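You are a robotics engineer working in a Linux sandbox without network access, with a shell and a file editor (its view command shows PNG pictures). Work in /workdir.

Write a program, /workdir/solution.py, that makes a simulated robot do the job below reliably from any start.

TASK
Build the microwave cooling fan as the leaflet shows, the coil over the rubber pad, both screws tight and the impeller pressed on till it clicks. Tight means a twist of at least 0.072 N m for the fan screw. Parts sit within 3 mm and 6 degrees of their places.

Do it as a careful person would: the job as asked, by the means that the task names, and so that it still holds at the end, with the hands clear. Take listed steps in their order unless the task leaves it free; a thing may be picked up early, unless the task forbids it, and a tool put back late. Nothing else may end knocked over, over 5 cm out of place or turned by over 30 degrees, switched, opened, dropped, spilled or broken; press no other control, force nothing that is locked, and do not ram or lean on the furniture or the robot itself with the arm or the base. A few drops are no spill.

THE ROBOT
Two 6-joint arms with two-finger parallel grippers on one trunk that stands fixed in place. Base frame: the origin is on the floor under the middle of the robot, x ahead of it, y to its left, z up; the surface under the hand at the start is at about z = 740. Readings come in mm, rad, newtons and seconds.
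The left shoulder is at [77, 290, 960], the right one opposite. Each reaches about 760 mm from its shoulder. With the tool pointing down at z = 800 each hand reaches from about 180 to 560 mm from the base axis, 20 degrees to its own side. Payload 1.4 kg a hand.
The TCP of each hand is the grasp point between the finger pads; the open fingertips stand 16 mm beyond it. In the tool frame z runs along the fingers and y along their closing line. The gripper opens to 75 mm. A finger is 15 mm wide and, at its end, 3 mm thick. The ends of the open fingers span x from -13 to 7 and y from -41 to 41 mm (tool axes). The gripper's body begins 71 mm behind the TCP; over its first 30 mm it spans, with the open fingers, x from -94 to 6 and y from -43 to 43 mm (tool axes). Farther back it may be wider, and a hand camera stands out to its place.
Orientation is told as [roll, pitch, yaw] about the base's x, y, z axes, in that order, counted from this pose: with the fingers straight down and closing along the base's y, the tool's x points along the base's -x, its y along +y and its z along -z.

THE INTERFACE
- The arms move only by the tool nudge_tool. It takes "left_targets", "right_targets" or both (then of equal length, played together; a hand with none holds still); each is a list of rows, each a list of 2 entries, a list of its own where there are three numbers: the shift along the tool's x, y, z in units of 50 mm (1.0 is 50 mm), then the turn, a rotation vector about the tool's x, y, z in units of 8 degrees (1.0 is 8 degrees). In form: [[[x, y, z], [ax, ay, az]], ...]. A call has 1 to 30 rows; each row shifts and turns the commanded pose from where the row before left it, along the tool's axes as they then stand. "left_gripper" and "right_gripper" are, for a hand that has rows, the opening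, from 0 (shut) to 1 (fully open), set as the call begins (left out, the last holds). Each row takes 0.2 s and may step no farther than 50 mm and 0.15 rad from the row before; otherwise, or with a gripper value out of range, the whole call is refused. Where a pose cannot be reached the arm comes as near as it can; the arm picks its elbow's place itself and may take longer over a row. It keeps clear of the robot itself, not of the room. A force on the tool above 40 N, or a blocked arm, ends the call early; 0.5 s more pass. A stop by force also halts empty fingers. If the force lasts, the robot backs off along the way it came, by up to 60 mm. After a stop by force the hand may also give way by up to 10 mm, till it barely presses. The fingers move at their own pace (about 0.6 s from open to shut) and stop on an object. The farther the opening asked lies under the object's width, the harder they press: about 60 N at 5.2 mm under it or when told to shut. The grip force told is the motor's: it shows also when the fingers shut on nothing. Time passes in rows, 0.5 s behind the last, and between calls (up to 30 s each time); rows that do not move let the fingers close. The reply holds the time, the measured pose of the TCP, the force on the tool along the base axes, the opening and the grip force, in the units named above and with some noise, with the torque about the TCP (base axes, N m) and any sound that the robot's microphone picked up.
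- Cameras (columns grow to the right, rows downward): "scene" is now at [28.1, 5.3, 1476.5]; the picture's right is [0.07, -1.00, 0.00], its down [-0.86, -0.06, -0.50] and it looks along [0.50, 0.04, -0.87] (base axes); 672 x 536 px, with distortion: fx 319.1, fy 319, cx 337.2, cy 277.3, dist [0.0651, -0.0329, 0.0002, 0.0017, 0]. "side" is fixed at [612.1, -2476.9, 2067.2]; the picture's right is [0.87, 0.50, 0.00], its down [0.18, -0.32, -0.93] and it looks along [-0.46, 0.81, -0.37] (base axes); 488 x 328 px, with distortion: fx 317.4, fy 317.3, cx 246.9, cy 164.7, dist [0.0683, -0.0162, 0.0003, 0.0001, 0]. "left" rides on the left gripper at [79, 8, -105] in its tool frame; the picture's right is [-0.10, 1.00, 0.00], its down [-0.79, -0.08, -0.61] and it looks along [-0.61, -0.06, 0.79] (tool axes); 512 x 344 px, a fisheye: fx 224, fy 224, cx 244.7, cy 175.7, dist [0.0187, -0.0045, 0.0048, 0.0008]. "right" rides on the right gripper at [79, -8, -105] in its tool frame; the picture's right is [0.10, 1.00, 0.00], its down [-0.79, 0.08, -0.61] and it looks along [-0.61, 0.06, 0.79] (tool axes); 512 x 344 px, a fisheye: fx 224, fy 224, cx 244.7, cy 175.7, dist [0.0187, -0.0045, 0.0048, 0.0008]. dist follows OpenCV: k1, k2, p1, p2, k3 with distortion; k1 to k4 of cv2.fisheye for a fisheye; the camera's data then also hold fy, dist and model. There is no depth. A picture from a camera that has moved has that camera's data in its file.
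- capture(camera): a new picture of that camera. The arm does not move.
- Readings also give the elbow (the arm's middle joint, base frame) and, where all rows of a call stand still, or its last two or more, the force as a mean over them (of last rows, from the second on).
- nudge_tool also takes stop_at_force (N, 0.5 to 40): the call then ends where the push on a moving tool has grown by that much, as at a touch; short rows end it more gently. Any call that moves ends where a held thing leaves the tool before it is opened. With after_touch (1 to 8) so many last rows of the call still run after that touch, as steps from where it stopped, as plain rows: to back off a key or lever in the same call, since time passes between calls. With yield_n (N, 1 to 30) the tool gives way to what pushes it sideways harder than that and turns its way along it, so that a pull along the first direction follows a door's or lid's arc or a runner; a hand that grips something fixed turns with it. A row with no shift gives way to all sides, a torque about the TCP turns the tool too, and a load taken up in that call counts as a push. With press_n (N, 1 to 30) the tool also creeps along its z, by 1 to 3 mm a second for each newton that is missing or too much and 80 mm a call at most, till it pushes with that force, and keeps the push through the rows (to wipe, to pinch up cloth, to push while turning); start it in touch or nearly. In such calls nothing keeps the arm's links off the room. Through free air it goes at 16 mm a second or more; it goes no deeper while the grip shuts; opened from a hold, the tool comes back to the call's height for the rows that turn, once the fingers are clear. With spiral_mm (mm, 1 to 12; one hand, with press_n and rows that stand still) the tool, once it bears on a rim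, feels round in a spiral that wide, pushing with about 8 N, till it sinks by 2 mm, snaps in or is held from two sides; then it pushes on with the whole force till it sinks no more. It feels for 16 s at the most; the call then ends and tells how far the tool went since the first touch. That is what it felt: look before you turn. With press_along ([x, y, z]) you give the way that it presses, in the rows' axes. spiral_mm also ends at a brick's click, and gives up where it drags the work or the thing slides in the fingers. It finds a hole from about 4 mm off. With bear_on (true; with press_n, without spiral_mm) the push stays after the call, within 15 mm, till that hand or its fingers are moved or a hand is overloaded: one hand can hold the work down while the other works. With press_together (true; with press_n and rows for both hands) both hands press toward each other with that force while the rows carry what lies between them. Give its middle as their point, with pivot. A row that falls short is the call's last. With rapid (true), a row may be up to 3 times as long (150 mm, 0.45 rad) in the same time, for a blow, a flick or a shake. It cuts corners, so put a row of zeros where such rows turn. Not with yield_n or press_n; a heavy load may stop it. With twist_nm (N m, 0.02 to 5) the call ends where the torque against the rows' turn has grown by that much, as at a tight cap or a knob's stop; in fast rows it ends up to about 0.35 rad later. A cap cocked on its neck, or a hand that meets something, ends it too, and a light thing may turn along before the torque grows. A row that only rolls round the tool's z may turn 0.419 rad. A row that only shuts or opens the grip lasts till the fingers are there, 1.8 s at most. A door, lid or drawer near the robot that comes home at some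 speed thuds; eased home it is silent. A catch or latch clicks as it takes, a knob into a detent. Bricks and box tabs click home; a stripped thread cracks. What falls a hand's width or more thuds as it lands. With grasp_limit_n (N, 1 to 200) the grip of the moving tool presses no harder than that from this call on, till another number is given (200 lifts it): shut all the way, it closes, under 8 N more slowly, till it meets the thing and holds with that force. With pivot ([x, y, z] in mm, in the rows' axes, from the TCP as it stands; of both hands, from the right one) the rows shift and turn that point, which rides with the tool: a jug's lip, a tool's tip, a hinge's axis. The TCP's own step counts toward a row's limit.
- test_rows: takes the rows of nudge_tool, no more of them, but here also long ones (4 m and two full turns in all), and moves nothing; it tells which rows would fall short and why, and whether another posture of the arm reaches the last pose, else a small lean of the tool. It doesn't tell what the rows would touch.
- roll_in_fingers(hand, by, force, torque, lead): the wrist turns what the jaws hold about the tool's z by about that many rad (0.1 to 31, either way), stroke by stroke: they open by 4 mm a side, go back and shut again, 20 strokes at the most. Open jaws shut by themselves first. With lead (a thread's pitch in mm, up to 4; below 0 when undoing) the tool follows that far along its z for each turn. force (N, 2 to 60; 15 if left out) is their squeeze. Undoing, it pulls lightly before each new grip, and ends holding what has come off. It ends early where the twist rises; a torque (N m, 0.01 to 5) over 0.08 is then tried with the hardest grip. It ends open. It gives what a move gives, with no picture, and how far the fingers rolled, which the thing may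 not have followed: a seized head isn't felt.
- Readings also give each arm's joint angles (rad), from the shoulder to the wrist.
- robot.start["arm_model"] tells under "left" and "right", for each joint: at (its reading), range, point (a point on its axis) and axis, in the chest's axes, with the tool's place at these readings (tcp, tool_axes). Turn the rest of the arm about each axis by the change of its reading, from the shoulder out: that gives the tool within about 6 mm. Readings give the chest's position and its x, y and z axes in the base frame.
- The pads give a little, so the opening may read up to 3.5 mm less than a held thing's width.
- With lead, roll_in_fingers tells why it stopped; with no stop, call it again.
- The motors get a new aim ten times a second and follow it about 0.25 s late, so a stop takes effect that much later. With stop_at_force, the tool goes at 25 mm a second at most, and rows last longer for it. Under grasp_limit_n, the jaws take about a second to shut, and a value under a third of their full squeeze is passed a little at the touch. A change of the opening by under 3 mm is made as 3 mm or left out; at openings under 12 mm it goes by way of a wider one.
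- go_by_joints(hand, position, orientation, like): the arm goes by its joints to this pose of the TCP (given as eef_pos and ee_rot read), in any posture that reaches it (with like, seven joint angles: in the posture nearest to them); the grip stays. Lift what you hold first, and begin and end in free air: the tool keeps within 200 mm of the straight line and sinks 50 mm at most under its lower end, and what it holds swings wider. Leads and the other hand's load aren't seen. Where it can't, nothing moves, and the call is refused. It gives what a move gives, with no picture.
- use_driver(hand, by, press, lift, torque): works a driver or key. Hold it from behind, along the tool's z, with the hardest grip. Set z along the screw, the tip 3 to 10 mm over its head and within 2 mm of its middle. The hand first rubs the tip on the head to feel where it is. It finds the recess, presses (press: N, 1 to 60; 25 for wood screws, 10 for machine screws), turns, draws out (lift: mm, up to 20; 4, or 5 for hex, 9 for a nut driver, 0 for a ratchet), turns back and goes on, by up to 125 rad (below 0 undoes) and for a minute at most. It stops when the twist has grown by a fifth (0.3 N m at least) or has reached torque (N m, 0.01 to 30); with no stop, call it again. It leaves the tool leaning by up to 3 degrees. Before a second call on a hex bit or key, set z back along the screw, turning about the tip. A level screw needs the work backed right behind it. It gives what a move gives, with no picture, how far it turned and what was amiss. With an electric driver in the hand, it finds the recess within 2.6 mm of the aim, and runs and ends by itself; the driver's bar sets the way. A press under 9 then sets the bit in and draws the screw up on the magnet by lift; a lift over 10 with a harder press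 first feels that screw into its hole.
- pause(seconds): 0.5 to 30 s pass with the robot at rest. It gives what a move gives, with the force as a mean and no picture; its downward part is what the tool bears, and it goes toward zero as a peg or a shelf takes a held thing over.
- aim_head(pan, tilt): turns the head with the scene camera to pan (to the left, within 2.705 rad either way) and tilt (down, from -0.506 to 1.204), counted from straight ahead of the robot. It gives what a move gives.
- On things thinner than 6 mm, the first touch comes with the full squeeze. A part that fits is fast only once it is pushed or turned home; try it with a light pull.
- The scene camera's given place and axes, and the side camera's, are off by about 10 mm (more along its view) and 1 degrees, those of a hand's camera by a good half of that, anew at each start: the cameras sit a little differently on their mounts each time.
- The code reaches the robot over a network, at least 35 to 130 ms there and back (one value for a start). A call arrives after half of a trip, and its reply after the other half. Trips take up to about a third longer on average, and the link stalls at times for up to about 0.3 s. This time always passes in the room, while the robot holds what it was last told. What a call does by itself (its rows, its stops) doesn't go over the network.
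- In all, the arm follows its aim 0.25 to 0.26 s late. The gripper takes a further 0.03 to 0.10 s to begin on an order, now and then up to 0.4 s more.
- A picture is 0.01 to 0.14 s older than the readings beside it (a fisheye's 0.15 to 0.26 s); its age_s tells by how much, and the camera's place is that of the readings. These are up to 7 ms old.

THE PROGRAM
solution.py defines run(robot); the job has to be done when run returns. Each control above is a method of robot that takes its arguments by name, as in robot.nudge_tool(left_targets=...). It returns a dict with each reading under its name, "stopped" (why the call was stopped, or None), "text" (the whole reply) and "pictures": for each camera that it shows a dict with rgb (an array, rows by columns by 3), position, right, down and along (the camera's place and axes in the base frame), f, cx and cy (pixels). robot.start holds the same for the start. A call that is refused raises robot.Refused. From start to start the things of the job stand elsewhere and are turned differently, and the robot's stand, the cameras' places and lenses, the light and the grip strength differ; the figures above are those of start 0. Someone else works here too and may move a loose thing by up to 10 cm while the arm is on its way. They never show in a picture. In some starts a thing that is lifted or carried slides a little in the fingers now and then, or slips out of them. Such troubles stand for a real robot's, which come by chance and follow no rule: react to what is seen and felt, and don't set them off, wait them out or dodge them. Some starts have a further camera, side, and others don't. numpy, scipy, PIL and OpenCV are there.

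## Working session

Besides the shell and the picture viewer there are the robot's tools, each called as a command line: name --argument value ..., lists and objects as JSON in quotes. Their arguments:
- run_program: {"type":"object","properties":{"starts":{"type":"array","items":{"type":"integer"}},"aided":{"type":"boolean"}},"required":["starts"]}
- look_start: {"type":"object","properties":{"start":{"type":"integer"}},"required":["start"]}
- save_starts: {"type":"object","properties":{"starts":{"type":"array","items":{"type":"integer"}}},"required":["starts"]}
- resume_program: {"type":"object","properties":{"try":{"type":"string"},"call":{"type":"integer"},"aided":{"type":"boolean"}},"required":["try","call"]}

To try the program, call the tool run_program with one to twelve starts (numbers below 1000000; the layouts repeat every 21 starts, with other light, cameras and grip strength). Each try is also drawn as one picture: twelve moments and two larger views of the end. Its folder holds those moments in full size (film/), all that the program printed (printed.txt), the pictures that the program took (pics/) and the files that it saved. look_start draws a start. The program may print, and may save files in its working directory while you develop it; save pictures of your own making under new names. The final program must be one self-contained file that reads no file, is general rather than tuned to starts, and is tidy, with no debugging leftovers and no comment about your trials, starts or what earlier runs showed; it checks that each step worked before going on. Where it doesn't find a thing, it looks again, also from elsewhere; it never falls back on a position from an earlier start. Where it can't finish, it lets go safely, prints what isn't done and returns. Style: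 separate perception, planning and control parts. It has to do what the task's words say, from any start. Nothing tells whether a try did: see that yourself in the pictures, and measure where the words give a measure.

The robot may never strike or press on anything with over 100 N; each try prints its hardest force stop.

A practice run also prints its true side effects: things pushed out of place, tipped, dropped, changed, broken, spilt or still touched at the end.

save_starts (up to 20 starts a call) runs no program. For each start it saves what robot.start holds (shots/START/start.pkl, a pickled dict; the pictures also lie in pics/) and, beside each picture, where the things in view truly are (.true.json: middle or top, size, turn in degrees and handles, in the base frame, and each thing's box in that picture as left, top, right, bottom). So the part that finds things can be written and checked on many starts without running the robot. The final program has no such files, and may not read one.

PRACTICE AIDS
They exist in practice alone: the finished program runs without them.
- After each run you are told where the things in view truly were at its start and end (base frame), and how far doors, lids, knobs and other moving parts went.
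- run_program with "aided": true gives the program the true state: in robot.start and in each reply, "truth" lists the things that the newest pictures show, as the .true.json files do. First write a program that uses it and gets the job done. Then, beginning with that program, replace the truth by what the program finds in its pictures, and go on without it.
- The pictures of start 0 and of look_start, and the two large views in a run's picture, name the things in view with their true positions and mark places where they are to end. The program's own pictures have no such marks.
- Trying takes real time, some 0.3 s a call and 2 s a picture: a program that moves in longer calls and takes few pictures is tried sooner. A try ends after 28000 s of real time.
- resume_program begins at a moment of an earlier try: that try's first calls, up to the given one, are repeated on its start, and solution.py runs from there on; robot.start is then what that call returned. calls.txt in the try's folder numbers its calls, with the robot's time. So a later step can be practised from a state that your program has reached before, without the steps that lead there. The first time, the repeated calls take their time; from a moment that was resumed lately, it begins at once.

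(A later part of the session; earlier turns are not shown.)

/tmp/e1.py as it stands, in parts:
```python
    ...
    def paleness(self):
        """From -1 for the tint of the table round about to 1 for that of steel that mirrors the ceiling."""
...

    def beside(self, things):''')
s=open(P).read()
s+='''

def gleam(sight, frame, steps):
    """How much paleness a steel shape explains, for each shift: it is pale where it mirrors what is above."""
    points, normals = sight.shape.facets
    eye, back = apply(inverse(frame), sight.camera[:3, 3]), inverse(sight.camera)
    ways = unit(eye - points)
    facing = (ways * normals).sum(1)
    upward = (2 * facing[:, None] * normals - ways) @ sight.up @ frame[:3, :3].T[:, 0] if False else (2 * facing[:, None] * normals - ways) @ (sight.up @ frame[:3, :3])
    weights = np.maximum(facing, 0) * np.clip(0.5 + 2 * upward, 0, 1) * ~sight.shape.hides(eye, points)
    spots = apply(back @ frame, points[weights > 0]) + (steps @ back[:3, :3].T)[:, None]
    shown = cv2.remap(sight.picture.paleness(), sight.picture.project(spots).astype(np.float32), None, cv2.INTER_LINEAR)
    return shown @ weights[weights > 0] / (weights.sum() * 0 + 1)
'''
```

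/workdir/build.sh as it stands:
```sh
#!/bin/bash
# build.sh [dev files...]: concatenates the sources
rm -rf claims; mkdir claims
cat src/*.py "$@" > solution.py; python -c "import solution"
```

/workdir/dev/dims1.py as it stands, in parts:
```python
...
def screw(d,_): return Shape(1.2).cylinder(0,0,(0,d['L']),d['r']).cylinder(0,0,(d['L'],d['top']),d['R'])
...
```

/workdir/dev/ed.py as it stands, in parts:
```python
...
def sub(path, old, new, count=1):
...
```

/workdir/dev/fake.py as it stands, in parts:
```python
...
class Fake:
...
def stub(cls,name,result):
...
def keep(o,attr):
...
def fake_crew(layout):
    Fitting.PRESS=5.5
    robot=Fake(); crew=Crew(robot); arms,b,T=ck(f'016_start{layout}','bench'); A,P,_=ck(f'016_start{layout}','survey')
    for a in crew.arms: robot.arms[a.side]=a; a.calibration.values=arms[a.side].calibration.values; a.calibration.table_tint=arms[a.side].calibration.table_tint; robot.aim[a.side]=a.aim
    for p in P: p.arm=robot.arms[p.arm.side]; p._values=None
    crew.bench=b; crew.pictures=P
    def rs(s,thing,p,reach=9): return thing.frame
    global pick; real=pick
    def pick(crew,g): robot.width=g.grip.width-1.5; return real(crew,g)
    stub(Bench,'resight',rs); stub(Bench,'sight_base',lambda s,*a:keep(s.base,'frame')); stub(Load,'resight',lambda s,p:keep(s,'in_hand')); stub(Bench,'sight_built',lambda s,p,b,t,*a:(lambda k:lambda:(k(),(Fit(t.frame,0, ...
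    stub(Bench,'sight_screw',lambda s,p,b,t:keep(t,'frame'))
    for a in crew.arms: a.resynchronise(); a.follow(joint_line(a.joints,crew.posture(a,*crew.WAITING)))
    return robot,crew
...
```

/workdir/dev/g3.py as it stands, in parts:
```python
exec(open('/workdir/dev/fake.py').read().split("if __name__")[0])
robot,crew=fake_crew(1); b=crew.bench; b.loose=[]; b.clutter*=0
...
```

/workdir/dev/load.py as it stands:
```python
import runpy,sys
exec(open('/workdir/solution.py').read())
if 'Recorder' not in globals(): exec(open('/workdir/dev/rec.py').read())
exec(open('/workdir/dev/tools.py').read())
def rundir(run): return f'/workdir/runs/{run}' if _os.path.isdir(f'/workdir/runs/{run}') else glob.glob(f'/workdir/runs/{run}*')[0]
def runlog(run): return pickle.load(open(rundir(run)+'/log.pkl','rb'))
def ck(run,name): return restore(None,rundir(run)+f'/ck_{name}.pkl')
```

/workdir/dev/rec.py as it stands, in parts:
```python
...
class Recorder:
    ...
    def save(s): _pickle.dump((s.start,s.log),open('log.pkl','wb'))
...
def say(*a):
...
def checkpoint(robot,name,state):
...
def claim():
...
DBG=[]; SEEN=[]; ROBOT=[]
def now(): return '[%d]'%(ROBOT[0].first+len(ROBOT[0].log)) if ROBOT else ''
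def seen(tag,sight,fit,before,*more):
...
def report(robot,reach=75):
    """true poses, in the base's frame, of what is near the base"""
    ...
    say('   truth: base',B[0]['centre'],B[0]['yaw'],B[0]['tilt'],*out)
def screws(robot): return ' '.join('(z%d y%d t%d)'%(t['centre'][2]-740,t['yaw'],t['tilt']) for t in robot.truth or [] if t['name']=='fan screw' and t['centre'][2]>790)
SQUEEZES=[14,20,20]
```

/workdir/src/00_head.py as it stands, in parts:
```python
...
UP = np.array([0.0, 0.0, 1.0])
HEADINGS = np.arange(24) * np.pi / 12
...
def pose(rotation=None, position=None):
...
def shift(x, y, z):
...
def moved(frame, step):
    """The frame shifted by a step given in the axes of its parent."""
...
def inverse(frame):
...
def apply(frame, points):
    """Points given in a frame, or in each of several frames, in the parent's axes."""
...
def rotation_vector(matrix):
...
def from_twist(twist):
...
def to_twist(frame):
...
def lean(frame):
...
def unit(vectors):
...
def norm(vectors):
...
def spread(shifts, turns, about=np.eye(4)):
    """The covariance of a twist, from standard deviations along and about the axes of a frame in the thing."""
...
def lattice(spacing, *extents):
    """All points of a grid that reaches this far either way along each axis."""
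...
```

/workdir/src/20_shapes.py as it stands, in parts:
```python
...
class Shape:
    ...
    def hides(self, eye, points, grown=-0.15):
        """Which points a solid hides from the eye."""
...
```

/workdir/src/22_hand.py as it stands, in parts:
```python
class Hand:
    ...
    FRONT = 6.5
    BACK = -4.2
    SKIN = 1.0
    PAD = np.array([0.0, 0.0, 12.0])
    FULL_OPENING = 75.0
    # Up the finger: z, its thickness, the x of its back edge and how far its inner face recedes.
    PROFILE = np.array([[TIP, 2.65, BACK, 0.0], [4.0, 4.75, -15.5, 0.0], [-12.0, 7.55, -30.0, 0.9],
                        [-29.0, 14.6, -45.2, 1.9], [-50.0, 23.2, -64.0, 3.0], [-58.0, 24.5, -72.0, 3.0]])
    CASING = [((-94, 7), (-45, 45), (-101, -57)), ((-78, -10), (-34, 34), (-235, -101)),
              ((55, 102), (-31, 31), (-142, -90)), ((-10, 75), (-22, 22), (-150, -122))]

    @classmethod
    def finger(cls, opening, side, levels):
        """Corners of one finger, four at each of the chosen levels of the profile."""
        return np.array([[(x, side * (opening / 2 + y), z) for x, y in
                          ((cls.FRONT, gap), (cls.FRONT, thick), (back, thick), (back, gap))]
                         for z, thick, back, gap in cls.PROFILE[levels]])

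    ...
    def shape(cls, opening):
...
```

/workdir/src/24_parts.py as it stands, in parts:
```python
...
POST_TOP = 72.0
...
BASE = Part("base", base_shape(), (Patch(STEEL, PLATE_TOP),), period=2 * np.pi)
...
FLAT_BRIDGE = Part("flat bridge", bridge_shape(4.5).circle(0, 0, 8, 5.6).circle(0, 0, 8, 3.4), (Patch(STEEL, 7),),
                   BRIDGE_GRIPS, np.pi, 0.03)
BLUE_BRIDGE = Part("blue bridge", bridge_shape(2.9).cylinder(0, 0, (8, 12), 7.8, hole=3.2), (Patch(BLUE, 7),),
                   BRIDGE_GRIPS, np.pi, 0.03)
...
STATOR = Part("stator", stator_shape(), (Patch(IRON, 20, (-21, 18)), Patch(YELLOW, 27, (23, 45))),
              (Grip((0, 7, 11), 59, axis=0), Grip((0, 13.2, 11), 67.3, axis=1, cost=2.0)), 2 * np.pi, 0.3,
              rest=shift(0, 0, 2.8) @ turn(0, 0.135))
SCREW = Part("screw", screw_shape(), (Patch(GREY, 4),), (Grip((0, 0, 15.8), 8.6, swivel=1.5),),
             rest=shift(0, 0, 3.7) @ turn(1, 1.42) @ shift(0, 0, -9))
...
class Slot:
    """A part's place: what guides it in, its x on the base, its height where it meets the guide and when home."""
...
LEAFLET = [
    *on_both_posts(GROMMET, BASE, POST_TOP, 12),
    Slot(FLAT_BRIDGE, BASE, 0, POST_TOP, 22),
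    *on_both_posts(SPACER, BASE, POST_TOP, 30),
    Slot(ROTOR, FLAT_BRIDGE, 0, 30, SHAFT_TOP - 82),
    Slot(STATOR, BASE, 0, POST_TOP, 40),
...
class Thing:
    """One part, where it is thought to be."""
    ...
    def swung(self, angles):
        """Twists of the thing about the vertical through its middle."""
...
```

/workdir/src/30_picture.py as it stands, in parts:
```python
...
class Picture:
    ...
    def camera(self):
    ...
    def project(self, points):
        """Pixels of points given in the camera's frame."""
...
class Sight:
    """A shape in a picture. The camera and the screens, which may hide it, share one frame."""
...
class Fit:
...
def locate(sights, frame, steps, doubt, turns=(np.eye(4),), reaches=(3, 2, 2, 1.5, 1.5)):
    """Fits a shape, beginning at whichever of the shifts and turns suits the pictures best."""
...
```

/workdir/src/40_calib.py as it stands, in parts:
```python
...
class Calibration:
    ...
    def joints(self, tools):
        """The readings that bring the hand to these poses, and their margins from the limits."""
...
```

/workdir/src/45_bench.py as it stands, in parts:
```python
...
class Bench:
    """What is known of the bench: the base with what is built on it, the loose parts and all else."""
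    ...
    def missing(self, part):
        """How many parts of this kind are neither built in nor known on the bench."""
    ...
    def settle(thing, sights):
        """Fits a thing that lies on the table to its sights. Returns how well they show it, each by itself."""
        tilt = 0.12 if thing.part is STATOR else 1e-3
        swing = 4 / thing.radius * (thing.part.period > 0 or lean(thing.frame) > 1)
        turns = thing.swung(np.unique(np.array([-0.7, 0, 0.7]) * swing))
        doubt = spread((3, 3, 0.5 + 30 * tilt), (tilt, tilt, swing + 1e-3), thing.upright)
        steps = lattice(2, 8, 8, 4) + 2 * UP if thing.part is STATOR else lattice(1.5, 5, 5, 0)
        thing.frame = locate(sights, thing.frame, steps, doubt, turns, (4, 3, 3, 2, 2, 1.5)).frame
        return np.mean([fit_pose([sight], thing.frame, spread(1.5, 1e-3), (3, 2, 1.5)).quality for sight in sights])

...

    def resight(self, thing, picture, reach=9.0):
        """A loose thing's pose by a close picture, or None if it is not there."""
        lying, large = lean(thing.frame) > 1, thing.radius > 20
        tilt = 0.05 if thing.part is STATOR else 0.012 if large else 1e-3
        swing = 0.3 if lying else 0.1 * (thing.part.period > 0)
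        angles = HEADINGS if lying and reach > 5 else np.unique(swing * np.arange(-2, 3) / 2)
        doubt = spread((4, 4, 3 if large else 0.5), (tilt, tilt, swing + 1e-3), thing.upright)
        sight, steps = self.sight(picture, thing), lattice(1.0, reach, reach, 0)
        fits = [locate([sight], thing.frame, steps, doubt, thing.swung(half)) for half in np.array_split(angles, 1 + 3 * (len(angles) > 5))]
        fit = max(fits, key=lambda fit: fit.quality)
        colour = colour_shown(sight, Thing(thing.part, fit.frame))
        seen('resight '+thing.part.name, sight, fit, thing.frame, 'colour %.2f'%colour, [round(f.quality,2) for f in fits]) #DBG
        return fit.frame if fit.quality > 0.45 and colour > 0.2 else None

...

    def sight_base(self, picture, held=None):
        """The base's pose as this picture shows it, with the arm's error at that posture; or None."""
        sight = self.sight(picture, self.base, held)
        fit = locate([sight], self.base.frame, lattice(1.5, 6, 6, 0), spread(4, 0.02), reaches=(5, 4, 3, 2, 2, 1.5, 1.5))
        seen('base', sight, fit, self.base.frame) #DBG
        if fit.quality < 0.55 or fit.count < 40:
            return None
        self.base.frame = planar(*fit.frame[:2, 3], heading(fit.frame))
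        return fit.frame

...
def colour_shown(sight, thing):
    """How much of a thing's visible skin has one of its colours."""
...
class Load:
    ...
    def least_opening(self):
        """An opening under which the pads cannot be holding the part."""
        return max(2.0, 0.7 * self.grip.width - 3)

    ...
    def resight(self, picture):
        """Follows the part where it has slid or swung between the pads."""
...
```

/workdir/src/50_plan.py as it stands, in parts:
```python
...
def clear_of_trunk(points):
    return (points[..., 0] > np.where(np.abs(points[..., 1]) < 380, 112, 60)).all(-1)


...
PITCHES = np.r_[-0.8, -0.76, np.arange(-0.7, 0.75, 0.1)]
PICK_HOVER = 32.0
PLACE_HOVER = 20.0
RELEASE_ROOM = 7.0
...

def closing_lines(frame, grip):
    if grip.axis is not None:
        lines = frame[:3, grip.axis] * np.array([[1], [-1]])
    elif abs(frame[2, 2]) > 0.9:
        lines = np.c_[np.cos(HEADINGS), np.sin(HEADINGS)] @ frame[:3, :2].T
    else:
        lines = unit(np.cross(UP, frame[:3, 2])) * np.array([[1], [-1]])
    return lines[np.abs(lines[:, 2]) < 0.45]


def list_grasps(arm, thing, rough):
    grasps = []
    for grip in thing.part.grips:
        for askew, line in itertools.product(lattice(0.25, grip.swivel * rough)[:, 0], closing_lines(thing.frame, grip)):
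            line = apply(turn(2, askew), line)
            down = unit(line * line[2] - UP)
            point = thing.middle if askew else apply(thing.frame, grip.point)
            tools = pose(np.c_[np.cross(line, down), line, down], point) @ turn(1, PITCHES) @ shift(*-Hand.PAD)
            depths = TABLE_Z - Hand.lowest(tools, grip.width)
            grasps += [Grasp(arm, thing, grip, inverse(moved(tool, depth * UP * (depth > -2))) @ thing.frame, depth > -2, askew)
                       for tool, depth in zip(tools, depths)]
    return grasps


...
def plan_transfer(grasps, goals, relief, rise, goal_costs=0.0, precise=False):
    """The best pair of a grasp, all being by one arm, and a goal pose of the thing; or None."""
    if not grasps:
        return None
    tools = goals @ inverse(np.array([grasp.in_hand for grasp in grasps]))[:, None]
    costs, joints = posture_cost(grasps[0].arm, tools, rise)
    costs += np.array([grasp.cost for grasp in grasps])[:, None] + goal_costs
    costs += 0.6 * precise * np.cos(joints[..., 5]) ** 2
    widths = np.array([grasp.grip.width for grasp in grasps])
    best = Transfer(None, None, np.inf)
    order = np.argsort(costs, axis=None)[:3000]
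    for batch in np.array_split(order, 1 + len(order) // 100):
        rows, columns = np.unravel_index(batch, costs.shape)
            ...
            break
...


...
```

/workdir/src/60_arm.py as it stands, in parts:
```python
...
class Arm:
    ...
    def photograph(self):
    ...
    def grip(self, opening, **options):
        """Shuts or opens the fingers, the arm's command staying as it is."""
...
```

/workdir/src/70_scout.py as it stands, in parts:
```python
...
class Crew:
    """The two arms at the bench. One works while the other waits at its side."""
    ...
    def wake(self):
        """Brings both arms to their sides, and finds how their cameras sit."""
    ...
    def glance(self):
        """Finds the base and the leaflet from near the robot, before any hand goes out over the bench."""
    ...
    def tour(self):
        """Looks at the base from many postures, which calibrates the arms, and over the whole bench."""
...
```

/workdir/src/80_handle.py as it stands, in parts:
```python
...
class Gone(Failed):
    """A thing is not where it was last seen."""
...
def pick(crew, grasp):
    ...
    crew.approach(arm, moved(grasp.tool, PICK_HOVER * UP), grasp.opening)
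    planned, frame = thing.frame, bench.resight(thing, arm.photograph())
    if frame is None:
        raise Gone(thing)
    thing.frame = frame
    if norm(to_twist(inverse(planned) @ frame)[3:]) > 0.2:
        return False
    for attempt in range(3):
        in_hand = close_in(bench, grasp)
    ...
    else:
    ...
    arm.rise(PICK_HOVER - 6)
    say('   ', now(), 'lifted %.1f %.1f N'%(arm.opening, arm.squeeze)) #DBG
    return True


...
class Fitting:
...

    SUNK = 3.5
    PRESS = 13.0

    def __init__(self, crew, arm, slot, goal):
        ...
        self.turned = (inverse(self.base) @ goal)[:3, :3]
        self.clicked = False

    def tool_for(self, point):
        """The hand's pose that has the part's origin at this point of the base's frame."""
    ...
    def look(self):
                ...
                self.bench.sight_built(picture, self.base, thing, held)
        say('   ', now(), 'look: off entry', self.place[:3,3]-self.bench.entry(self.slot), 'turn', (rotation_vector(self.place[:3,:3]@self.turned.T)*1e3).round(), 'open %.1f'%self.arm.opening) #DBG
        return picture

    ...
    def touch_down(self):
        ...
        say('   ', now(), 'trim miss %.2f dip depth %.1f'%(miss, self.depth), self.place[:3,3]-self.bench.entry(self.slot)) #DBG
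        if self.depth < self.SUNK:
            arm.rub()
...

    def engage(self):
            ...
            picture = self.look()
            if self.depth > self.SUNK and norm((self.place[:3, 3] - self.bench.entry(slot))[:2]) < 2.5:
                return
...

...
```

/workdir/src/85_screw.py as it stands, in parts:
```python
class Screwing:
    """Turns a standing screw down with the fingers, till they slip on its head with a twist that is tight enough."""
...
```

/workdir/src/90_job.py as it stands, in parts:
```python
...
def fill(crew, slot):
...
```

```bash
cd /workdir && python - <<'E'
s=open('/tmp/e1.py').read()
s=s[:s.index("s=open(P).read()")]
open('/tmp/e1.py','w').write(s)
E
cat >> /tmp/e1.py <<'E'
s=open(P).read()
s+='''

def gleam(sight, frame, steps):
    """How much paleness (square mm) a steel shape explains, for each shift: it is pale where it mirrors what is above."""
    points, normals = sight.shape.facets
    eye, back = apply(inverse(frame), sight.camera[:3, 3]), inverse(sight.camera)
    ways = unit(eye - points)
    facing = (ways * normals).sum(1)
    upward = (2 * facing[:, None] * normals - ways) @ frame[2, :3]
    weights = np.maximum(facing, 0) * np.clip(0.5 + 2 * upward, 0, 1) * ~sight.shape.hides(eye, points)
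    spots = apply(back @ frame, points) + (steps @ back[:3, :3].T)[:, None]
    pixels = sight.picture.project(spots[:, weights >= min(0.01, weights.max())]).astype(np.float32)
    return cv2.remap(sight.picture.paleness(), pixels, None, cv2.INTER_LINEAR) @ weights[weights >= min(0.01, weights.max())]


def locate_steel(sights, frames, steps, penalties=0.0):
    """Of these poses and shifts the one that gleams most, and its mean gleam."""
    scores = np.array([np.mean([gleam(sight, frame, steps) for sight in sights], 0) for frame in frames]) - penalties
    which, step = np.unravel_index(scores.argmax(), scores.shape)
    return moved(frames[which], steps[step]), scores.max()


def locate_screw(sights, screw, reach, angles=HEADINGS):
    """The pose of a lying screw, sought this far away and turned by these angles, and its gleam."""
    frame = locate_steel(sights, screw.frame @ screw.swung(angles), lattice(1.0, reach, reach, 0))[0]
    return locate_steel(sights, frame @ screw.swung(np.arange(-4, 5) * 0.045), lattice(0.25, 1, 1, 0))
'''
s=s.replace('''    spots = apply(back @ frame, points) + (steps @ back[:3, :3].T)[:, None]
    pixels = sight.picture.project(spots[:, weights >= min(0.01, weights.max())]).astype(np.float32)
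    return cv2.remap(sight.picture.paleness(), pixels, None, cv2.INTER_LINEAR) @ weights[weights >= min(0.01, weights.max())]
''','''    shown = weights >= 0.01 * weights.max()
    pixels = sight.picture.project(apply(back @ frame, points[shown]) + (steps @ back[:3, :3].T)[:, None])
    return cv2.remap(sight.picture.paleness(), pixels.astype(np.float32), None, cv2.INTER_LINEAR) @ weights[shown]
''')
open(P,'w').write(s)
P='src/45_bench.py'
sub(P,'''        tilt = 0.12 if thing.part is STATOR else 1e-3
        swing = 4 / thing.radius * (thing.part.period > 0 or lean(thing.frame) > 1)
        turns = thing.swung(np.unique(np.array([-0.7, 0, 0.7]) * swing))
        doubt = spread((3, 3, 0.5 + 30 * tilt), (tilt, tilt, swing + 1e-3), thing.upright)
        steps = lattice(2, 8, 8, 4) + 2 * UP if thing.part is STATOR else lattice(1.5, 5, 5, 0)
        thing.frame = locate(sights, thing.frame, steps, doubt, turns, (4, 3, 3, 2, 2, 1.5)).frame
''','''        if thing.part is SCREW:
            thing.frame = locate_screw(sights, thing, 6)[0]
        else:
            tilt, swing = 0.12 if thing.part is STATOR else 1e-3, 4 / thing.radius * (thing.part.period > 0)
            turns = thing.swung(np.unique(np.array([-0.7, 0, 0.7]) * swing))
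            doubt = spread((3, 3, 0.5 + 30 * tilt), (tilt, tilt, swing + 1e-3), thing.upright)
            steps = lattice(2, 8, 8, 4) + 2 * UP if thing.part is STATOR else lattice(1.5, 5, 5, 0)
            thing.frame = locate(sights, thing.frame, steps, doubt, turns, (4, 3, 3, 2, 2, 1.5)).frame
''')
s=open(P).read()
a=s.index('    def resight(self, thing, picture, reach=9.0):'); b=s.index('    def sight_base(')
s=s[:a]+'''    def resight(self, thing, picture, reach):
        """A loose thing's pose by a close picture, sought this far from where it was; or None if it is not there."""
        sight, large = self.sight(picture, thing), thing.radius > 20
        if thing.part is SCREW:
            frame, shine = locate_screw([sight], thing, reach, HEADINGS if reach > 5 else np.arange(-2, 3) * 0.15)
            seen('resight screw', sight, Fit(frame,0,shine/60,0), thing.frame) #DBG
            return frame if shine > 9 else None
        tilt = 0.05 if thing.part is STATOR else 0.012 if large else 1e-3
        swing = 0.1 * (thing.part.period > 0)
        doubt = spread((4, 4, 3 if large else 0.5), (tilt, tilt, swing + 1e-3), thing.upright)
        turns = thing.swung(np.unique(swing * lattice(0.5, reach / 8 + 0.5)))
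        fit = locate([sight], thing.frame, lattice(1 + (reach > 12), reach, reach, 0), doubt, turns)
        seen('resight '+thing.part.name, sight, fit, thing.frame, 'colour %.2f'%colour_shown(sight, Thing(thing.part, fit.frame))) #DBG
        alike = thing.part is FLAT_BRIDGE or colour_shown(sight, Thing(thing.part, fit.frame)) > 0.2
        return fit.frame if fit.quality > 0.45 and alike else None

    def follow(self, thing, picture, reaches=(4,)):
        """Betters a loose thing's pose, seeking it ever farther. Returns whether it is there."""
        for reach in reaches:
            frame = self.resight(thing, picture, reach)
            if frame is not None:
                thing.frame = frame
                return True
        return False

'''+s[b:]
s+='''
    def settle_screw(self, picture):
        """Finds how a screw has swung and skewed as the pads took its head. The bare table must lie behind it."""
        tool, head = picture.tool, shift(*self.grip.point)
        across = unit(np.cross((0, 1, 0), self.in_hand[:3, 2]))
        axes = head @ pose(self.in_hand[:3, :3].T @ np.c_[across, np.cross(self.in_hand[:3, 2], across), self.in_hand[:3, 2]])
        leans, slides = lattice(0.05, 0.31, 0.41), lattice(0.4, 1.3, 0.5, 2.1)
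        frames = [tool @ self.in_hand @ axes @ from_twist(np.r_[0, 0, 0, lean, 0]) @ inverse(axes) for lean in leans]
        penalties = (norm(leans / (0.15, 0.1)) ** 2)[:, None] + norm(slides / (0.8, 0.4, 1.2)) ** 2
        sight = Sight(picture, SCREW.shape, picture.camera)
        frame, shine = locate_steel([sight], frames, slides @ (tool @ self.in_hand @ axes)[:3, :3].T, 0.3 * penalties)
        seen('settled screw', sight, Fit(frame,0,shine/60,0), tool @ self.in_hand, 'lean', rotation_vector((inverse(tool@self.in_hand@axes)@frame@axes)[:3,:3])) #DBG
        self.in_hand = inverse(tool) @ frame
'''
open(P,'w').write(s)
sub(P,"return max(2.0, 0.7 * self.grip.width - 3)","return max(1.8, 0.7 * self.grip.width - 4)")
P='src/80_handle.py'
sub(P,'''    planned, frame = thing.frame, bench.resight(thing, arm.photograph())
    if frame is None:
        raise Gone(thing)
    thing.frame = frame
    if norm(to_twist(inverse(planned) @ frame)[3:]) > 0.2:
        return False
''','''    planned = thing.frame
    if not bench.follow(thing, arm.photograph(), (9, 24)):
        raise Gone(thing)
    change = to_twist(inverse(planned) @ thing.frame)
    if norm(change[3:]) > 0.2 or norm(change[:3]) > 13:
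        return False
''')
sub(P,'''    say('   ', now(), 'lifted %.1f %.1f N'%(arm.opening, arm.squeeze)) #DBG
''','''    say('   ', now(), 'lifted %.1f %.1f N'%(arm.opening, arm.squeeze), screws(arm.robot, 752)) #DBG
    if thing.part is SCREW:
        load.settle_screw(arm.photograph())
''')
sub(P,"    SUNK = 3.5\n","")
sub(P,"        self.clicked = False\n\n","        self.sunk = 2.0 if slot.part is SCREW else 3.5\n        self.clicked = False\n\n")
sub(P,"self.SUNK","self.sunk",0)
sub(P,"[:2]) < 2.5:","[:2]) < 3.2:")
sub(P,"'open %.1f'%self.arm.opening)","'open %.1f'%self.arm.opening, screws(self.arm.robot))")
P='src/22_hand.py'
sub(P,"CASING = [((-94, 7), (-45, 45), (-101, -57)), ((-78, -10), (-34, 34), (-235, -101)),\n","CASING = [((-94, 7), (-45, 45), (-101, -70)), ((-78, -10), (-34, 34), (-235, -101)), ((-76, 7), (-45, 45), (-70, -57)),\n")
P='src/50_plan.py'
sub(P,'''    return (points[..., 0] > np.where(np.abs(points[..., 1]) < 380, 112, 60)).all(-1)''','''    front = np.where(np.abs(points[..., 1]) > 420, 60, np.where(points[..., 2] < 925, 155, 112))
    return (points[..., 0] > front).all(-1)''')
sub(P,'''def closing_lines(frame, grip):
''','''def closing_lines(frame, grip, rough):
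    """The ways in which the pads may close. A lying screw is taken with its tip in sight, unless only to move it."""
''')
sub(P,"unit(np.cross(UP, frame[:3, 2])) * np.array([[1], [-1]])","unit(np.cross(UP, frame[:3, 2])) * np.array([[1], [-1]])[:1 + rough]")
sub(P,"closing_lines(thing.frame, grip))","closing_lines(thing.frame, grip, rough))")
sub(P,"    costs += 0.6 * precise * np.cos(joints[..., 5]) ** 2\n","    if precise:\n        costs += np.where(-tools[..., 2, 2] > np.cos(MOST_TILT), 0.6 * np.cos(joints[..., 5]) ** 2, np.inf)\n")
sub(P,"PICK_HOVER = 32.0\n","MOST_TILT = 0.83\nPICK_HOVER = 32.0\n")
sub('dev/rec.py',"def screws(robot): return","def screws(robot,z=790): return")
sub('dev/rec.py',"t['centre'][2]>790","t['centre'][2]>z")
sub('dev/fake.py',"def rs(s,thing,p,reach=9)","def rs(s,thing,p,reach)")
sub('dev/fake.py',"stub(Load,'resight',","stub(Load,'settle_screw',lambda s,p:keep(s,'in_hand')); stub(Load,'resight',")
E
python /tmp/e1.py && ./build.sh dev/rec.py dev/r2.py && cat dev/g1.py dev/g3.py
```

```text
exec(open('/workdir/dev/p7.py').read().split("if __name__")[0])
def tilt(T): return np.arccos(-T[2,2])*np.sign(T[2,0]+1e-9)
for k in map(int,sys.argv[1:]):
    arms,b,T=ck(f'016_start{k}','bench'); t0=time.process_time(); print('LAYOUT',k,b.base.frame[:2,3],'%.2f'%heading(b.base.frame))
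    for slot in LEAFLET:
        for _ in range(3):
            tr=plan_fetch(list(arms.values()),b,slot)
            if not tr: print('  %-12s NONE'%slot.part.name,[t.middle for t in b.loose if t.part is slot.part]); break
            g=tr.grasp; tool=tr.goal@inverse(g.in_hand); q=g.arm.calibration.joints(tool)[0]
            if tr.relay or tr.cost>1.7: print('  %-12s %s %s cost %.1f (pick %.1f open %d askew %.2f) tilt pick %.2f place %.2f J6 %.1f grip %d'%(slot.part.name,g.arm.side[0],'RELAY' if tr.relay else '',tr.cost,g.cost,g.opening,g.askew,tilt(g.tool),tilt(tool),q[5],g.grip.width),tr.goal[:2,3])
            b.remove(g.thing)
            if not tr.relay: break
            b.loose.append(Thing(slot.part,tr.goal))
        b.built.append(Thing(slot.part,slot.frame))
    print('  cpu %.1f'%(time.process_time()-t0))
exec(open('/workdir/dev/fake.py').read().split("if __name__")[0])
robot,crew=fake_crew(1); b=crew.bench; b.loose=[]; b.clutter*=0
import json
for k in range(21):
    f=glob.glob(f'/workdir/shots/{k}/**/*.true.json',recursive=True); B=None
    for x in f:
        d=json.load(open(x)); d=d['things'] if isinstance(d,dict) else d
        for t in d:
            if t['name']=='fan base': B=t
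    b.base.frame=planar(*B['centre'][:2],np.radians(B['yaw'])); b.built=[Thing(s.part,s.frame) for s in LEAFLET[:12]]
    out=[]; t=time.time()
    for s in b.built[10:]:
        w=plan_screwing(crew.arms,b,s); out.append('none' if w is None else '%s c%.1f %.1f..%.1f '%(w.arm.side[0],w.cost,w.rolls[0],w.rolls[-1])+'f%.2f s%.2f cover %.1f room %.1f bend %.2f'%w.info)
    print(k,' | '.join(out),'%.1fs'%(time.time()-t))
```

```bash
cd /workdir && sed -i 's/< 925, 155, 112/< 925, 162, 112/' src/50_plan.py && cat > dev/r3.py <<'E'
SQUEEZES=[14,20,20]
def run(robot):
    robot=Recorder(robot); ROBOT.append(robot); k=claim(); crew=Crew(robot)
    try:
        crew.wake(); crew.glance(); crew.tour(); checkpoint(robot,'0',crew)
        say('missing',[p.name for p in Bench.SEARCH_ORDER if crew.bench.missing(p)], 'claim',k)
        crew.bench.built=[Thing(s.part,s.frame) for s in LEAFLET[:9]]
        LEAFLET[9]=Slot(BLUE_BRIDGE,BASE,0,POST_TOP+1.2,68)
        for i,slot in list(enumerate(LEAFLET))[9:11]:
            fill(crew,slot); report(robot); checkpoint(robot,str(i+1),crew)
            if slot.part is SCREW:
                SQUEEZES[:]=[14,20,20,26,32,40,50,60] if k%2 else [14,20,20,26]
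                Screwing(crew,crew.bench.built[-1]).run(); report(robot); checkpoint(robot,str(i+1)+'t',crew)
    except Failed as e: say('FAILED',e); report(robot)
    finally: checkpoint(robot,'end',crew); robot.save()
E
./build.sh dev/rec.py dev/r3.py && (timeout 500 python dev/fake.py 1 12 2>&1 | tail -14 &  timeout 500 python dev/g1.py 0 1 2 3 4 5 6 7 8 9 10 2>&1 | grep -E "LAYOUT|screw|NONE|rotor" | cut -c1-130; wait)
```

```text
grommet t 35 calls 25 cpu 3
grommet t 66 calls 47 cpu 4
flat bridge t 99 calls 69 cpu 5
spacer t 133 calls 91 cpu 7
spacer t 163 calls 112 cpu 8
rotor t 193 calls 132 cpu 9
stator t 226 calls 153 cpu 10
spacer t 254 calls 174 cpu 11
spacer t 283 calls 195 cpu 12
blue bridge t 317 calls 217 cpu 13
screw t 860 calls 521 cpu 26
screw t 1391 calls 822 cpu 36
LAYOUT 0 [537.87 -89.96] 1.54
  screw        r RELAY cost 2.3 (pick 0.2 open 30 askew 0.00) tilt pick -0.20 place -0.16 J6 -1.3 grip 8 [334.68   6.48]
  screw        NONE [array([665.47, -54.52, 743.38])]
LAYOUT 1 [460.4  -32.69] -1.58
  screw        r RELAY cost 2.2 (pick 0.1 open 30 askew 0.00) tilt pick nan place -0.04 J6 -0.0 grip 8 [266.89 -69.11]
  screw        r RELAY cost 2.2 (pick 0.1 open 30 askew 0.00) tilt pick 0.00 place -0.04 J6 1.2 grip 8 [265.52 -58.68]
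LAYOUT 2 [ 507.9 -142.7] 1.26
  screw        r RELAY cost 2.4 (pick 0.2 open 30 askew 0.00) tilt pick -0.20 place -0.24 J6 -1.5 grip 8 [393.32 -94.48]
LAYOUT 3 [462.87  10.46] -1.81
  screw        r RELAY cost 2.2 (pick 0.1 open 30 askew 0.00) tilt pick -0.10 place -0.06 J6 0.0 grip 8 [345.11   5.11]
  screw        r RELAY cost 3.0 (pick 1.4 open 42 askew 1.00) tilt pick -0.50 place -0.48 J6 0.6 grip 8 [345.11  -7.11]
LAYOUT 4 [448.61 -94.7 ] -2.43
  screw        l RELAY cost 2.3 (pick 0.1 open 30 askew 0.00) tilt pick 0.00 place 0.04 J6 1.1 grip 8 [402.76  78.66]
LAYOUT 5 [367.87 -45.46] 0.92
  screw        r RELAY cost 2.5 (pick 0.2 open 30 askew 0.00) tilt pick -0.30 place -0.26 J6 1.1 grip 8 [389.34  96.76]
LAYOUT 6 [522.02  28.56] -0.45
  screw        l RELAY cost 2.5 (pick 0.1 open 30 askew 0.00) tilt pick -0.10 place -0.14 J6 0.3 grip 8 [346.68 104.48]
  screw        r  cost 1.8 (pick 0.5 open 30 askew -0.00) tilt pick 0.60 place -0.78 J6 -0.8 grip 8 [541.12  16.37]
  collar       NONE [array([691.37,  45.81, 744.71])]
LAYOUT 7 [ 472.25 -107.94] 1.65
  screw        r RELAY cost 2.1 (pick 0.1 open 30 askew 0.00) tilt pick 0.00 place 0.04 J6 -1.3 grip 8 [288.68 -87.52]
  screw        r RELAY cost 2.2 (pick 0.1 open 30 askew 0.00) tilt pick 0.00 place -0.04 J6 1.3 grip 8 [286.89 -88.89]
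LAYOUT 8 [503.59  81.34] 1.84
  screw        r RELAY cost 2.4 (pick 0.1 open 30 askew 0.00) tilt pick 0.00 place -0.04 J6 -1.7 grip 8 [370.48  -5.32]
  screw        l RELAY cost 3.1 (pick 1.5 open 42 askew 0.75) tilt pick -0.70 place -0.67 J6 0.6 grip 8 [360.76 100.66]
LAYOUT 9 [454.66  35.4 ] -1.47
  screw        l RELAY cost 2.5 (pick 0.5 open 30 askew 0.00) tilt pick -0.50 place -0.54 J6 -1.5 grip 8 [330.89 102.89]
  screw        r RELAY cost 3.4 (pick 1.9 open 42 askew -1.25) tilt pick -0.70 place -0.69 J6 -0.0 grip 8 [334.68   6.48]
LAYOUT 10 [475.83 -31.57] -1.61
  grommet      NONE [array([734.85, 177.26, 744.81])]
  screw        r RELAY cost 2.2 (pick 0.1 open 30 askew 0.00) tilt pick -0.10 place -0.06 J6 0.0 grip 8 [353.11   5.11]
  screw        l RELAY cost 2.4 (pick 0.3 open 30 askew 0.00) tilt pick -0.30 place -0.34 J6 -0.2 grip 8 [ 340.89 -104.89]
```

run_program --starts '[1,3,5,7,8,9]' --aided true

```text
start 1: the program ran to its end; ended at 836 s after 413 calls; force stops 0; side effects: none; picture: runs/020_start1/film.png
truly, at the start (base frame, mm): fan base middle [462.0, -37.0, 776.0], turned -91.0 degrees; rubber grommet middle [271.0, -81.0, 745.0], turned -16.0 degrees; brass spacer middle [360.0, -179.0, 745.0], turned -62.0 degrees; brass spacer middle [370.0, 218.0, 745.0], turned 91.0 degrees; rubber grommet middle [249.0, -10.0, 745.0], turned -174.0 degrees; brass spacer middle [370.0, 108.0, 745.0], turned 52.0 degrees; brass spacer middle [272.0, 249.0, 745.0], turned 45.0 degrees; flat bearing bridge middle [350.0, 290.0, 744.0], turned -164.0 degrees; fan rotor middle [305.0, 163.0, 781.0], turned 53.0 degrees; fan stator middle [338.0, -3.0, 754.0], turned 166.0 degrees; blue bearing bridge middle [231.0, 125.0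, 746.0], turned -88.0 degrees; thrust collar middle [333.0, -88.0, 745.0], turned -10.0 degrees; fan impeller middle [523.0, -188.0, 753.0], turned 81.0 degrees; fan screw middle [369.0, -134.0, 744.0], turned -176.0 degrees; fan screw middle [428.0, -185.0, 744.0], turned 96.0 degrees; stator rest middle [446.0, 260.0, 745.0], turned -90.0 degrees
truly, at the end (base frame, mm): fan base middle [462.0, -37.0, 776.0], turned -91.0 degrees; rubber grommet middle [271.0, -81.0, 745.0], turned -16.0 degrees; brass spacer middle [360.0, -179.0, 745.0], turned -62.0 degrees; brass spacer middle [370.0, 218.0, 745.0], turned 91.0 degrees; rubber grommet middle [249.0, -10.0, 745.0], turned -174.0 degrees; brass spacer middle [370.0, 108.0, 745.0], turned 52.0 degrees; flat bearing bridge middle [350.0, 290.0, 744.0], turned -164.0 degrees; fan rotor middle [305.0, 163.0, 781.0], turned 53.0 degrees; fan stator middle [338.0, -3.0, 754.0], turned 166.0 degrees; blue bearing bridge middle [459.0, -38.0, 814.0], turned -91.0 degrees; thrust collar middle [333.0, -88.0, 745.0], turned -10.0 degrees; fan impeller middle [523.0, -188.0, 753.0], turned 81.0 degrees; fan screw middle [471.0, -11.0, 761.0], turned -126.0 degrees; fan screw middle [428.0, -185.0, 744.0], turned 96.0 degrees; rotor block middle [502.0, 140.0, 749.0], turned -90.0 degrees; fan screw block middle [392.0, -250.0, 748.0], turned -90.0 degrees

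start 3: the program ran to its end; ended at 532 s after 261 calls; force stops 0; side effects: none; picture: runs/020_start3/film.png
truly, at the start (base frame, mm): fan base middle [467.0, 5.0, 776.0], turned -104.0 degrees; rubber grommet middle [524.0, -150.0, 745.0], turned 86.0 degrees; brass spacer middle [573.0, 8.0, 745.0], turned -78.0 degrees; rubber grommet middle [421.0, 165.0, 745.0], turned 102.0 degrees; brass spacer middle [309.0, -1.0, 745.0], turned -4.0 degrees; brass spacer middle [490.0, -131.0, 745.0], turned -111.0 degrees; flat bearing bridge middle [386.0, 345.0, 744.0], turned -15.0 degrees; fan rotor middle [618.0, 49.0, 781.0], turned 17.0 degrees; fan stator middle [469.0, 292.0, 758.0], turned -36.0 degrees; blue bearing bridge middle [403.0, -116.0, 746.0], turned -20.0 degrees; fan impeller middle [539.0, -234.0, 753.0], turned -12.0 degrees; fan screw middle [326.0, -118.0, 744.0], turned 144.0 degrees; fan screw block middle [442.0, -250.0, 748.0], turned -90.0 degrees; green screwdriver middle [424.0, -402.0, 755.0], turned 25.0 degrees; stator rest middle [486.0, 249.0, 745.0], turned -89.0 degrees; rotor block middle [552.0, 140.0, 749.0], turned -90.0 degrees
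truly, at the end (base frame, mm): fan base middle [467.0, 5.0, 776.0], turned -104.0 degrees; rubber grommet middle [524.0, -150.0, 745.0], turned 86.0 degrees; brass spacer middle [573.0, 8.0, 745.0], turned -78.0 degrees; brass spacer middle [621.0, 145.0, 745.0], turned -161.0 degrees; rubber grommet middle [421.0, 165.0, 745.0], turned 102.0 degrees; brass spacer middle [309.0, -1.0, 745.0], turned -4.0 degrees; brass spacer middle [490.0, -131.0, 745.0], turned -111.0 degrees; flat bearing bridge middle [386.0, 345.0, 744.0], turned -15.0 degrees; fan rotor middle [618.0, 49.0, 781.0], turned 17.0 degrees; fan stator middle [469.0, 292.0, 758.0], turned -36.0 degrees; blue bearing bridge middle [467.0, 5.0, 813.0], turned -104.0 degrees; thrust collar middle [619.0, -40.0, 745.0], turned -169.0 degrees; fan impeller middle [539.0, -234.0, 753.0], turned -12.0 degrees; fan screw middle [392.0, -1.0, 743.0], turned 103.0 degrees; fan screw middle [601.0, -95.0, 744.0], turned -45.0 degrees; rotor block middle [552.0, 140.0, 749.0], turned -90.0 degrees

start 5: the program ran to its end; ended at 158 s after 71 calls; force stops 0; side effects: none; picture: runs/020_start5/film.png
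truly, at the start (base frame, mm): fan base middle [362.0, -56.0, 776.0], turned 51.0 degrees; rubber grommet middle [605.0, 45.0, 745.0], turned -8.0 degrees; brass spacer middle [549.0, -170.0, 745.0], turned -168.0 degrees; brass spacer middle [559.0, 126.0, 745.0], turned 35.0 degrees; rubber grommet middle [518.0, -79.0, 745.0], turned -172.0 degrees; brass spacer middle [581.0, -62.0, 745.0], turned 124.0 degrees; brass spacer middle [537.0, 193.0, 745.0], turned -80.0 degrees; flat bearing bridge middle [594.0, 218.0, 744.0], turned 95.0 degrees; fan rotor middle [513.0, 160.0, 781.0], turned 43.0 degrees; fan stator middle [496.0, 28.0, 754.0], turned 73.0 degrees; blue bearing bridge middle [254.0, -133.0, 746.0], turned 23.0 degrees; thrust collar middle [602.0, -135.0, 745.0], turned -158.0 degrees; fan impeller middle [379.0, -261.0, 753.0], turned -4.0 degrees; fan screw middle [308.0, 70.0, 744.0], turned 134.0 degrees; fan screw middle [209.0, -100.0, 743.0], turned -153.0 degrees; fan screw block middle [277.0, -206.0, 748.0], turned -135.0 degrees
truly, at the end (base frame, mm): fan base middle [362.0, -56.0, 776.0], turned 51.0 degrees; rubber grommet middle [605.0, 45.0, 745.0], turned -8.0 degrees; brass spacer middle [549.0, -170.0, 745.0], turned -168.0 degrees; brass spacer middle [559.0, 126.0, 745.0], turned 35.0 degrees; rubber grommet middle [518.0, -79.0, 745.0], turned -172.0 degrees; brass spacer middle [581.0, -62.0, 745.0], turned 124.0 degrees; brass spacer middle [537.0, 193.0, 745.0], turned -80.0 degrees; flat bearing bridge middle [594.0, 218.0, 744.0], turned 95.0 degrees; fan rotor middle [513.0, 160.0, 781.0], turned 43.0 degrees; fan stator middle [496.0, 28.0, 754.0], turned 73.0 degrees; blue bearing bridge middle [254.0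, -133.0, 746.0], turned 23.0 degrees; thrust collar middle [602.0, -135.0, 745.0], turned -158.0 degrees; fan impeller middle [379.0, -261.0, 753.0], turned -4.0 degrees; fan screw middle [308.0, 70.0, 744.0], turned 134.0 degrees; fan screw middle [209.0, -100.0, 743.0], turned -153.0 degrees; fan screw block middle [277.0, -206.0, 748.0], turned -135.0 degrees

start 7: the program ran to its end; ended at 325 s after 176 calls; force stops 0; side effects: fm base is still touched; picture: runs/020_start7/film.png
truly, at the start (base frame, mm): fan base middle [488.0, -106.0, 776.0], turned 95.0 degrees; rubber grommet middle [518.0, -244.0, 745.0], turned -116.0 degrees; brass spacer middle [474.0, 84.0, 745.0], turned -84.0 degrees; rubber grommet middle [390.0, -90.0, 745.0], turned 137.0 degrees; brass spacer middle [308.0, 100.0, 745.0], turned 110.0 degrees; brass spacer middle [430.0, -273.0, 745.0], turned 56.0 degrees; flat bearing bridge middle [614.0, -100.0, 744.0], turned 164.0 degrees; fan rotor middle [389.0, -204.0, 781.0], turned 107.0 degrees; fan stator middle [323.0, 206.0, 754.0], turned 168.0 degrees; blue bearing bridge middle [380.0, -364.0, 746.0], turned 80.0 degrees; thrust collar middle [298.0, -20.0, 745.0], turned 127.0 degrees; fan impeller middle [569.0, -339.0, 753.0], turned -153.0 degrees; fan screw middle [470.0, -247.0, 744.0], turned 169.0 degrees; fan screw middle [321.0, -337.0, 743.0], turned -110.0 degrees; stator rest middle [496.0, 160.0, 745.0], turned -90.0 degrees; rotor block middle [552.0, 40.0, 749.0], turned -90.0 degrees
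truly, at the end (base frame, mm): fan base middle [488.0, -106.0, 776.0], turned 95.0 degrees; rubber grommet middle [518.0, -244.0, 745.0], turned -116.0 degrees; brass spacer middle [474.0, 84.0, 745.0], turned -84.0 degrees; brass spacer middle [614.0, 47.0, 745.0], turned 127.0 degrees; rubber grommet middle [390.0, -90.0, 745.0], turned 137.0 degrees; brass spacer middle [308.0, 100.0, 745.0], turned 110.0 degrees; brass spacer middle [430.0, -273.0, 745.0], turned 56.0 degrees; flat bearing bridge middle [614.0, -100.0, 744.0], turned 164.0 degrees; fan rotor middle [389.0, -204.0, 781.0], turned 107.0 degrees; fan stator middle [323.0, 206.0, 754.0], turned 168.0 degrees; blue bearing bridge middle [472.0, -84.0, 758.0], turned 115.0 degrees; thrust collar middle [298.0, -20.0, 745.0], turned 127.0 degrees; fan impeller middle [569.0, -339.0, 753.0], turned -153.0 degrees; fan screw middle [470.0, -247.0, 744.0], turned 169.0 degrees; fan screw middle [473.0, -48.0, 755.0], turned 26.0 degrees; rotor block middle [552.0, 40.0, 749.0], turned -90.0 degrees

start 8: the program ran to its end; ended at 158 s after 79 calls; force stops 0; side effects: none; picture: runs/020_start8/film.png
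truly, at the start (base frame, mm): fan base middle [494.0, 92.0, 776.0], turned 107.0 degrees; rubber grommet middle [548.0, 333.0, 745.0], turned 27.0 degrees; brass spacer middle [394.0, 91.0, 745.0], turned -130.0 degrees; rubber grommet middle [347.0, 336.0, 745.0], turned -120.0 degrees; flat bearing bridge middle [398.0, 422.0, 744.0], turned -120.0 degrees; fan rotor middle [341.0, 132.0, 781.0], turned 48.0 degrees; fan stator middle [447.0, 247.0, 754.0], turned -54.0 degrees; blue bearing bridge middle [650.0, -6.0, 746.0], turned 22.0 degrees; thrust collar middle [436.0, 318.0, 745.0], turned -153.0 degrees; fan impeller middle [614.0, -117.0, 753.0], turned 81.0 degrees; fan screw block middle [492.0, -100.0, 748.0], turned -90.0 degrees; green screwdriver middle [488.0, -248.0, 755.0], turned 9.0 degrees; stator rest middle [546.0, 410.0, 745.0], turned -90.0 degrees; rotor block middle [602.0, 290.0, 749.0], turned -90.0 degrees
truly, at the end (base frame, mm): fan base middle [494.0, 92.0, 776.0], turned 107.0 degrees; rubber grommet middle [548.0, 333.0, 745.0], turned 27.0 degrees; brass spacer middle [691.0, 178.0, 745.0], turned 96.0 degrees; brass spacer middle [394.0, 91.0, 745.0], turned -130.0 degrees; rubber grommet middle [347.0, 336.0, 745.0], turned -120.0 degrees; brass spacer middle [623.0, 182.0, 745.0], turned -69.0 degrees; brass spacer middle [658.0, 214.0, 745.0], turned -98.0 degrees; flat bearing bridge middle [398.0, 422.0, 744.0], turned -120.0 degrees; fan rotor middle [341.0, 132.0, 781.0], turned 48.0 degrees; fan stator middle [447.0, 247.0, 754.0], turned -54.0 degrees; blue bearing bridge middle [650.0, -6.0, 746.0], turned 22.0 degrees; thrust collar middle [436.0, 318.0, 745.0], turned -153.0 degrees; fan impeller middle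 [614.0, -117.0, 753.0], turned 81.0 degrees; fan screw middle [629.0, 110.0, 744.0], turned -100.0 degrees; fan screw block middle [492.0, -100.0, 748.0], turned -90.0 degrees; leaflet middle [845.0, 136.0, 873.0], turned -99.0 degrees

start 9: the program ran to its end; ended at 264 s after 139 calls; force stops 0; side effects: fm high is still touched; picture: runs/020_start9/film.png
truly, at the start (base frame, mm): fan base middle [459.0, 21.0, 776.0], turned -86.0 degrees; rubber grommet middle [490.0, 129.0, 745.0], turned 171.0 degrees; brass spacer middle [314.0, 276.0, 745.0], turned -176.0 degrees; rubber grommet middle [337.0, 379.0, 745.0], turned -160.0 degrees; brass spacer middle [566.0, -7.0, 745.0], turned 118.0 degrees; brass spacer middle [352.0, -34.0, 745.0], turned -118.0 degrees; flat bearing bridge middle [305.0, 24.0, 744.0], turned -74.0 degrees; fan rotor middle [362.0, 181.0, 781.0], turned 172.0 degrees; fan stator middle [412.0, 355.0, 754.0], turned 129.0 degrees; blue bearing bridge middle [310.0, 151.0, 746.0], turned -107.0 degrees; thrust collar middle [370.0, -119.0, 745.0], turned -38.0 degrees; fan impeller middle [564.0, -158.0, 753.0], turned -88.0 degrees; fan screw block middle [442.0, -200.0, 748.0], turned -90.0 degrees; stator rest middle [496.0, 310.0, 745.0], turned -90.0 degrees; rotor block middle [552.0, 190.0, 749.0], turned -90.0 degrees; green screwdriver middle [553.0, -318.0, 755.0], turned 27.0 degrees
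truly, at the end (base frame, mm): fan base middle [459.0, 21.0, 776.0], turned -86.0 degrees; rubber grommet middle [490.0, 129.0, 745.0], turned 171.0 degrees; brass spacer middle [566.0, -7.0, 745.0], turned 118.0 degrees; brass spacer middle [352.0, -34.0, 745.0], turned -118.0 degrees; flat bearing bridge middle [305.0, 24.0, 744.0], turned -74.0 degrees; fan rotor middle [362.0, 181.0, 781.0], turned 172.0 degrees; fan stator middle [412.0, 355.0, 754.0], turned 129.0 degrees; blue bearing bridge middle [457.0, 18.0, 828.0], turned -85.0 degrees; thrust collar middle [370.0, -119.0, 745.0], turned -38.0 degrees; fan impeller middle [564.0, -158.0, 753.0], turned -88.0 degrees; fan screw middle [639.0, -48.0, 744.0], turned 80.0 degrees; fan screw middle [588.0, 49.0, 744.0], turned 114.0 degrees; rotor block middle [552.0, 190.0, 749.0], turned -90.0 degrees; fan screw block middle [442.0, -200.0, 748.0], turned -90.0 degrees; stator rest middle [496.0, 310.0, 745.0], turned -90.0 degrees; leaflet middle [786.0, -26.0, 873.0], turned -84.0 degrees
```

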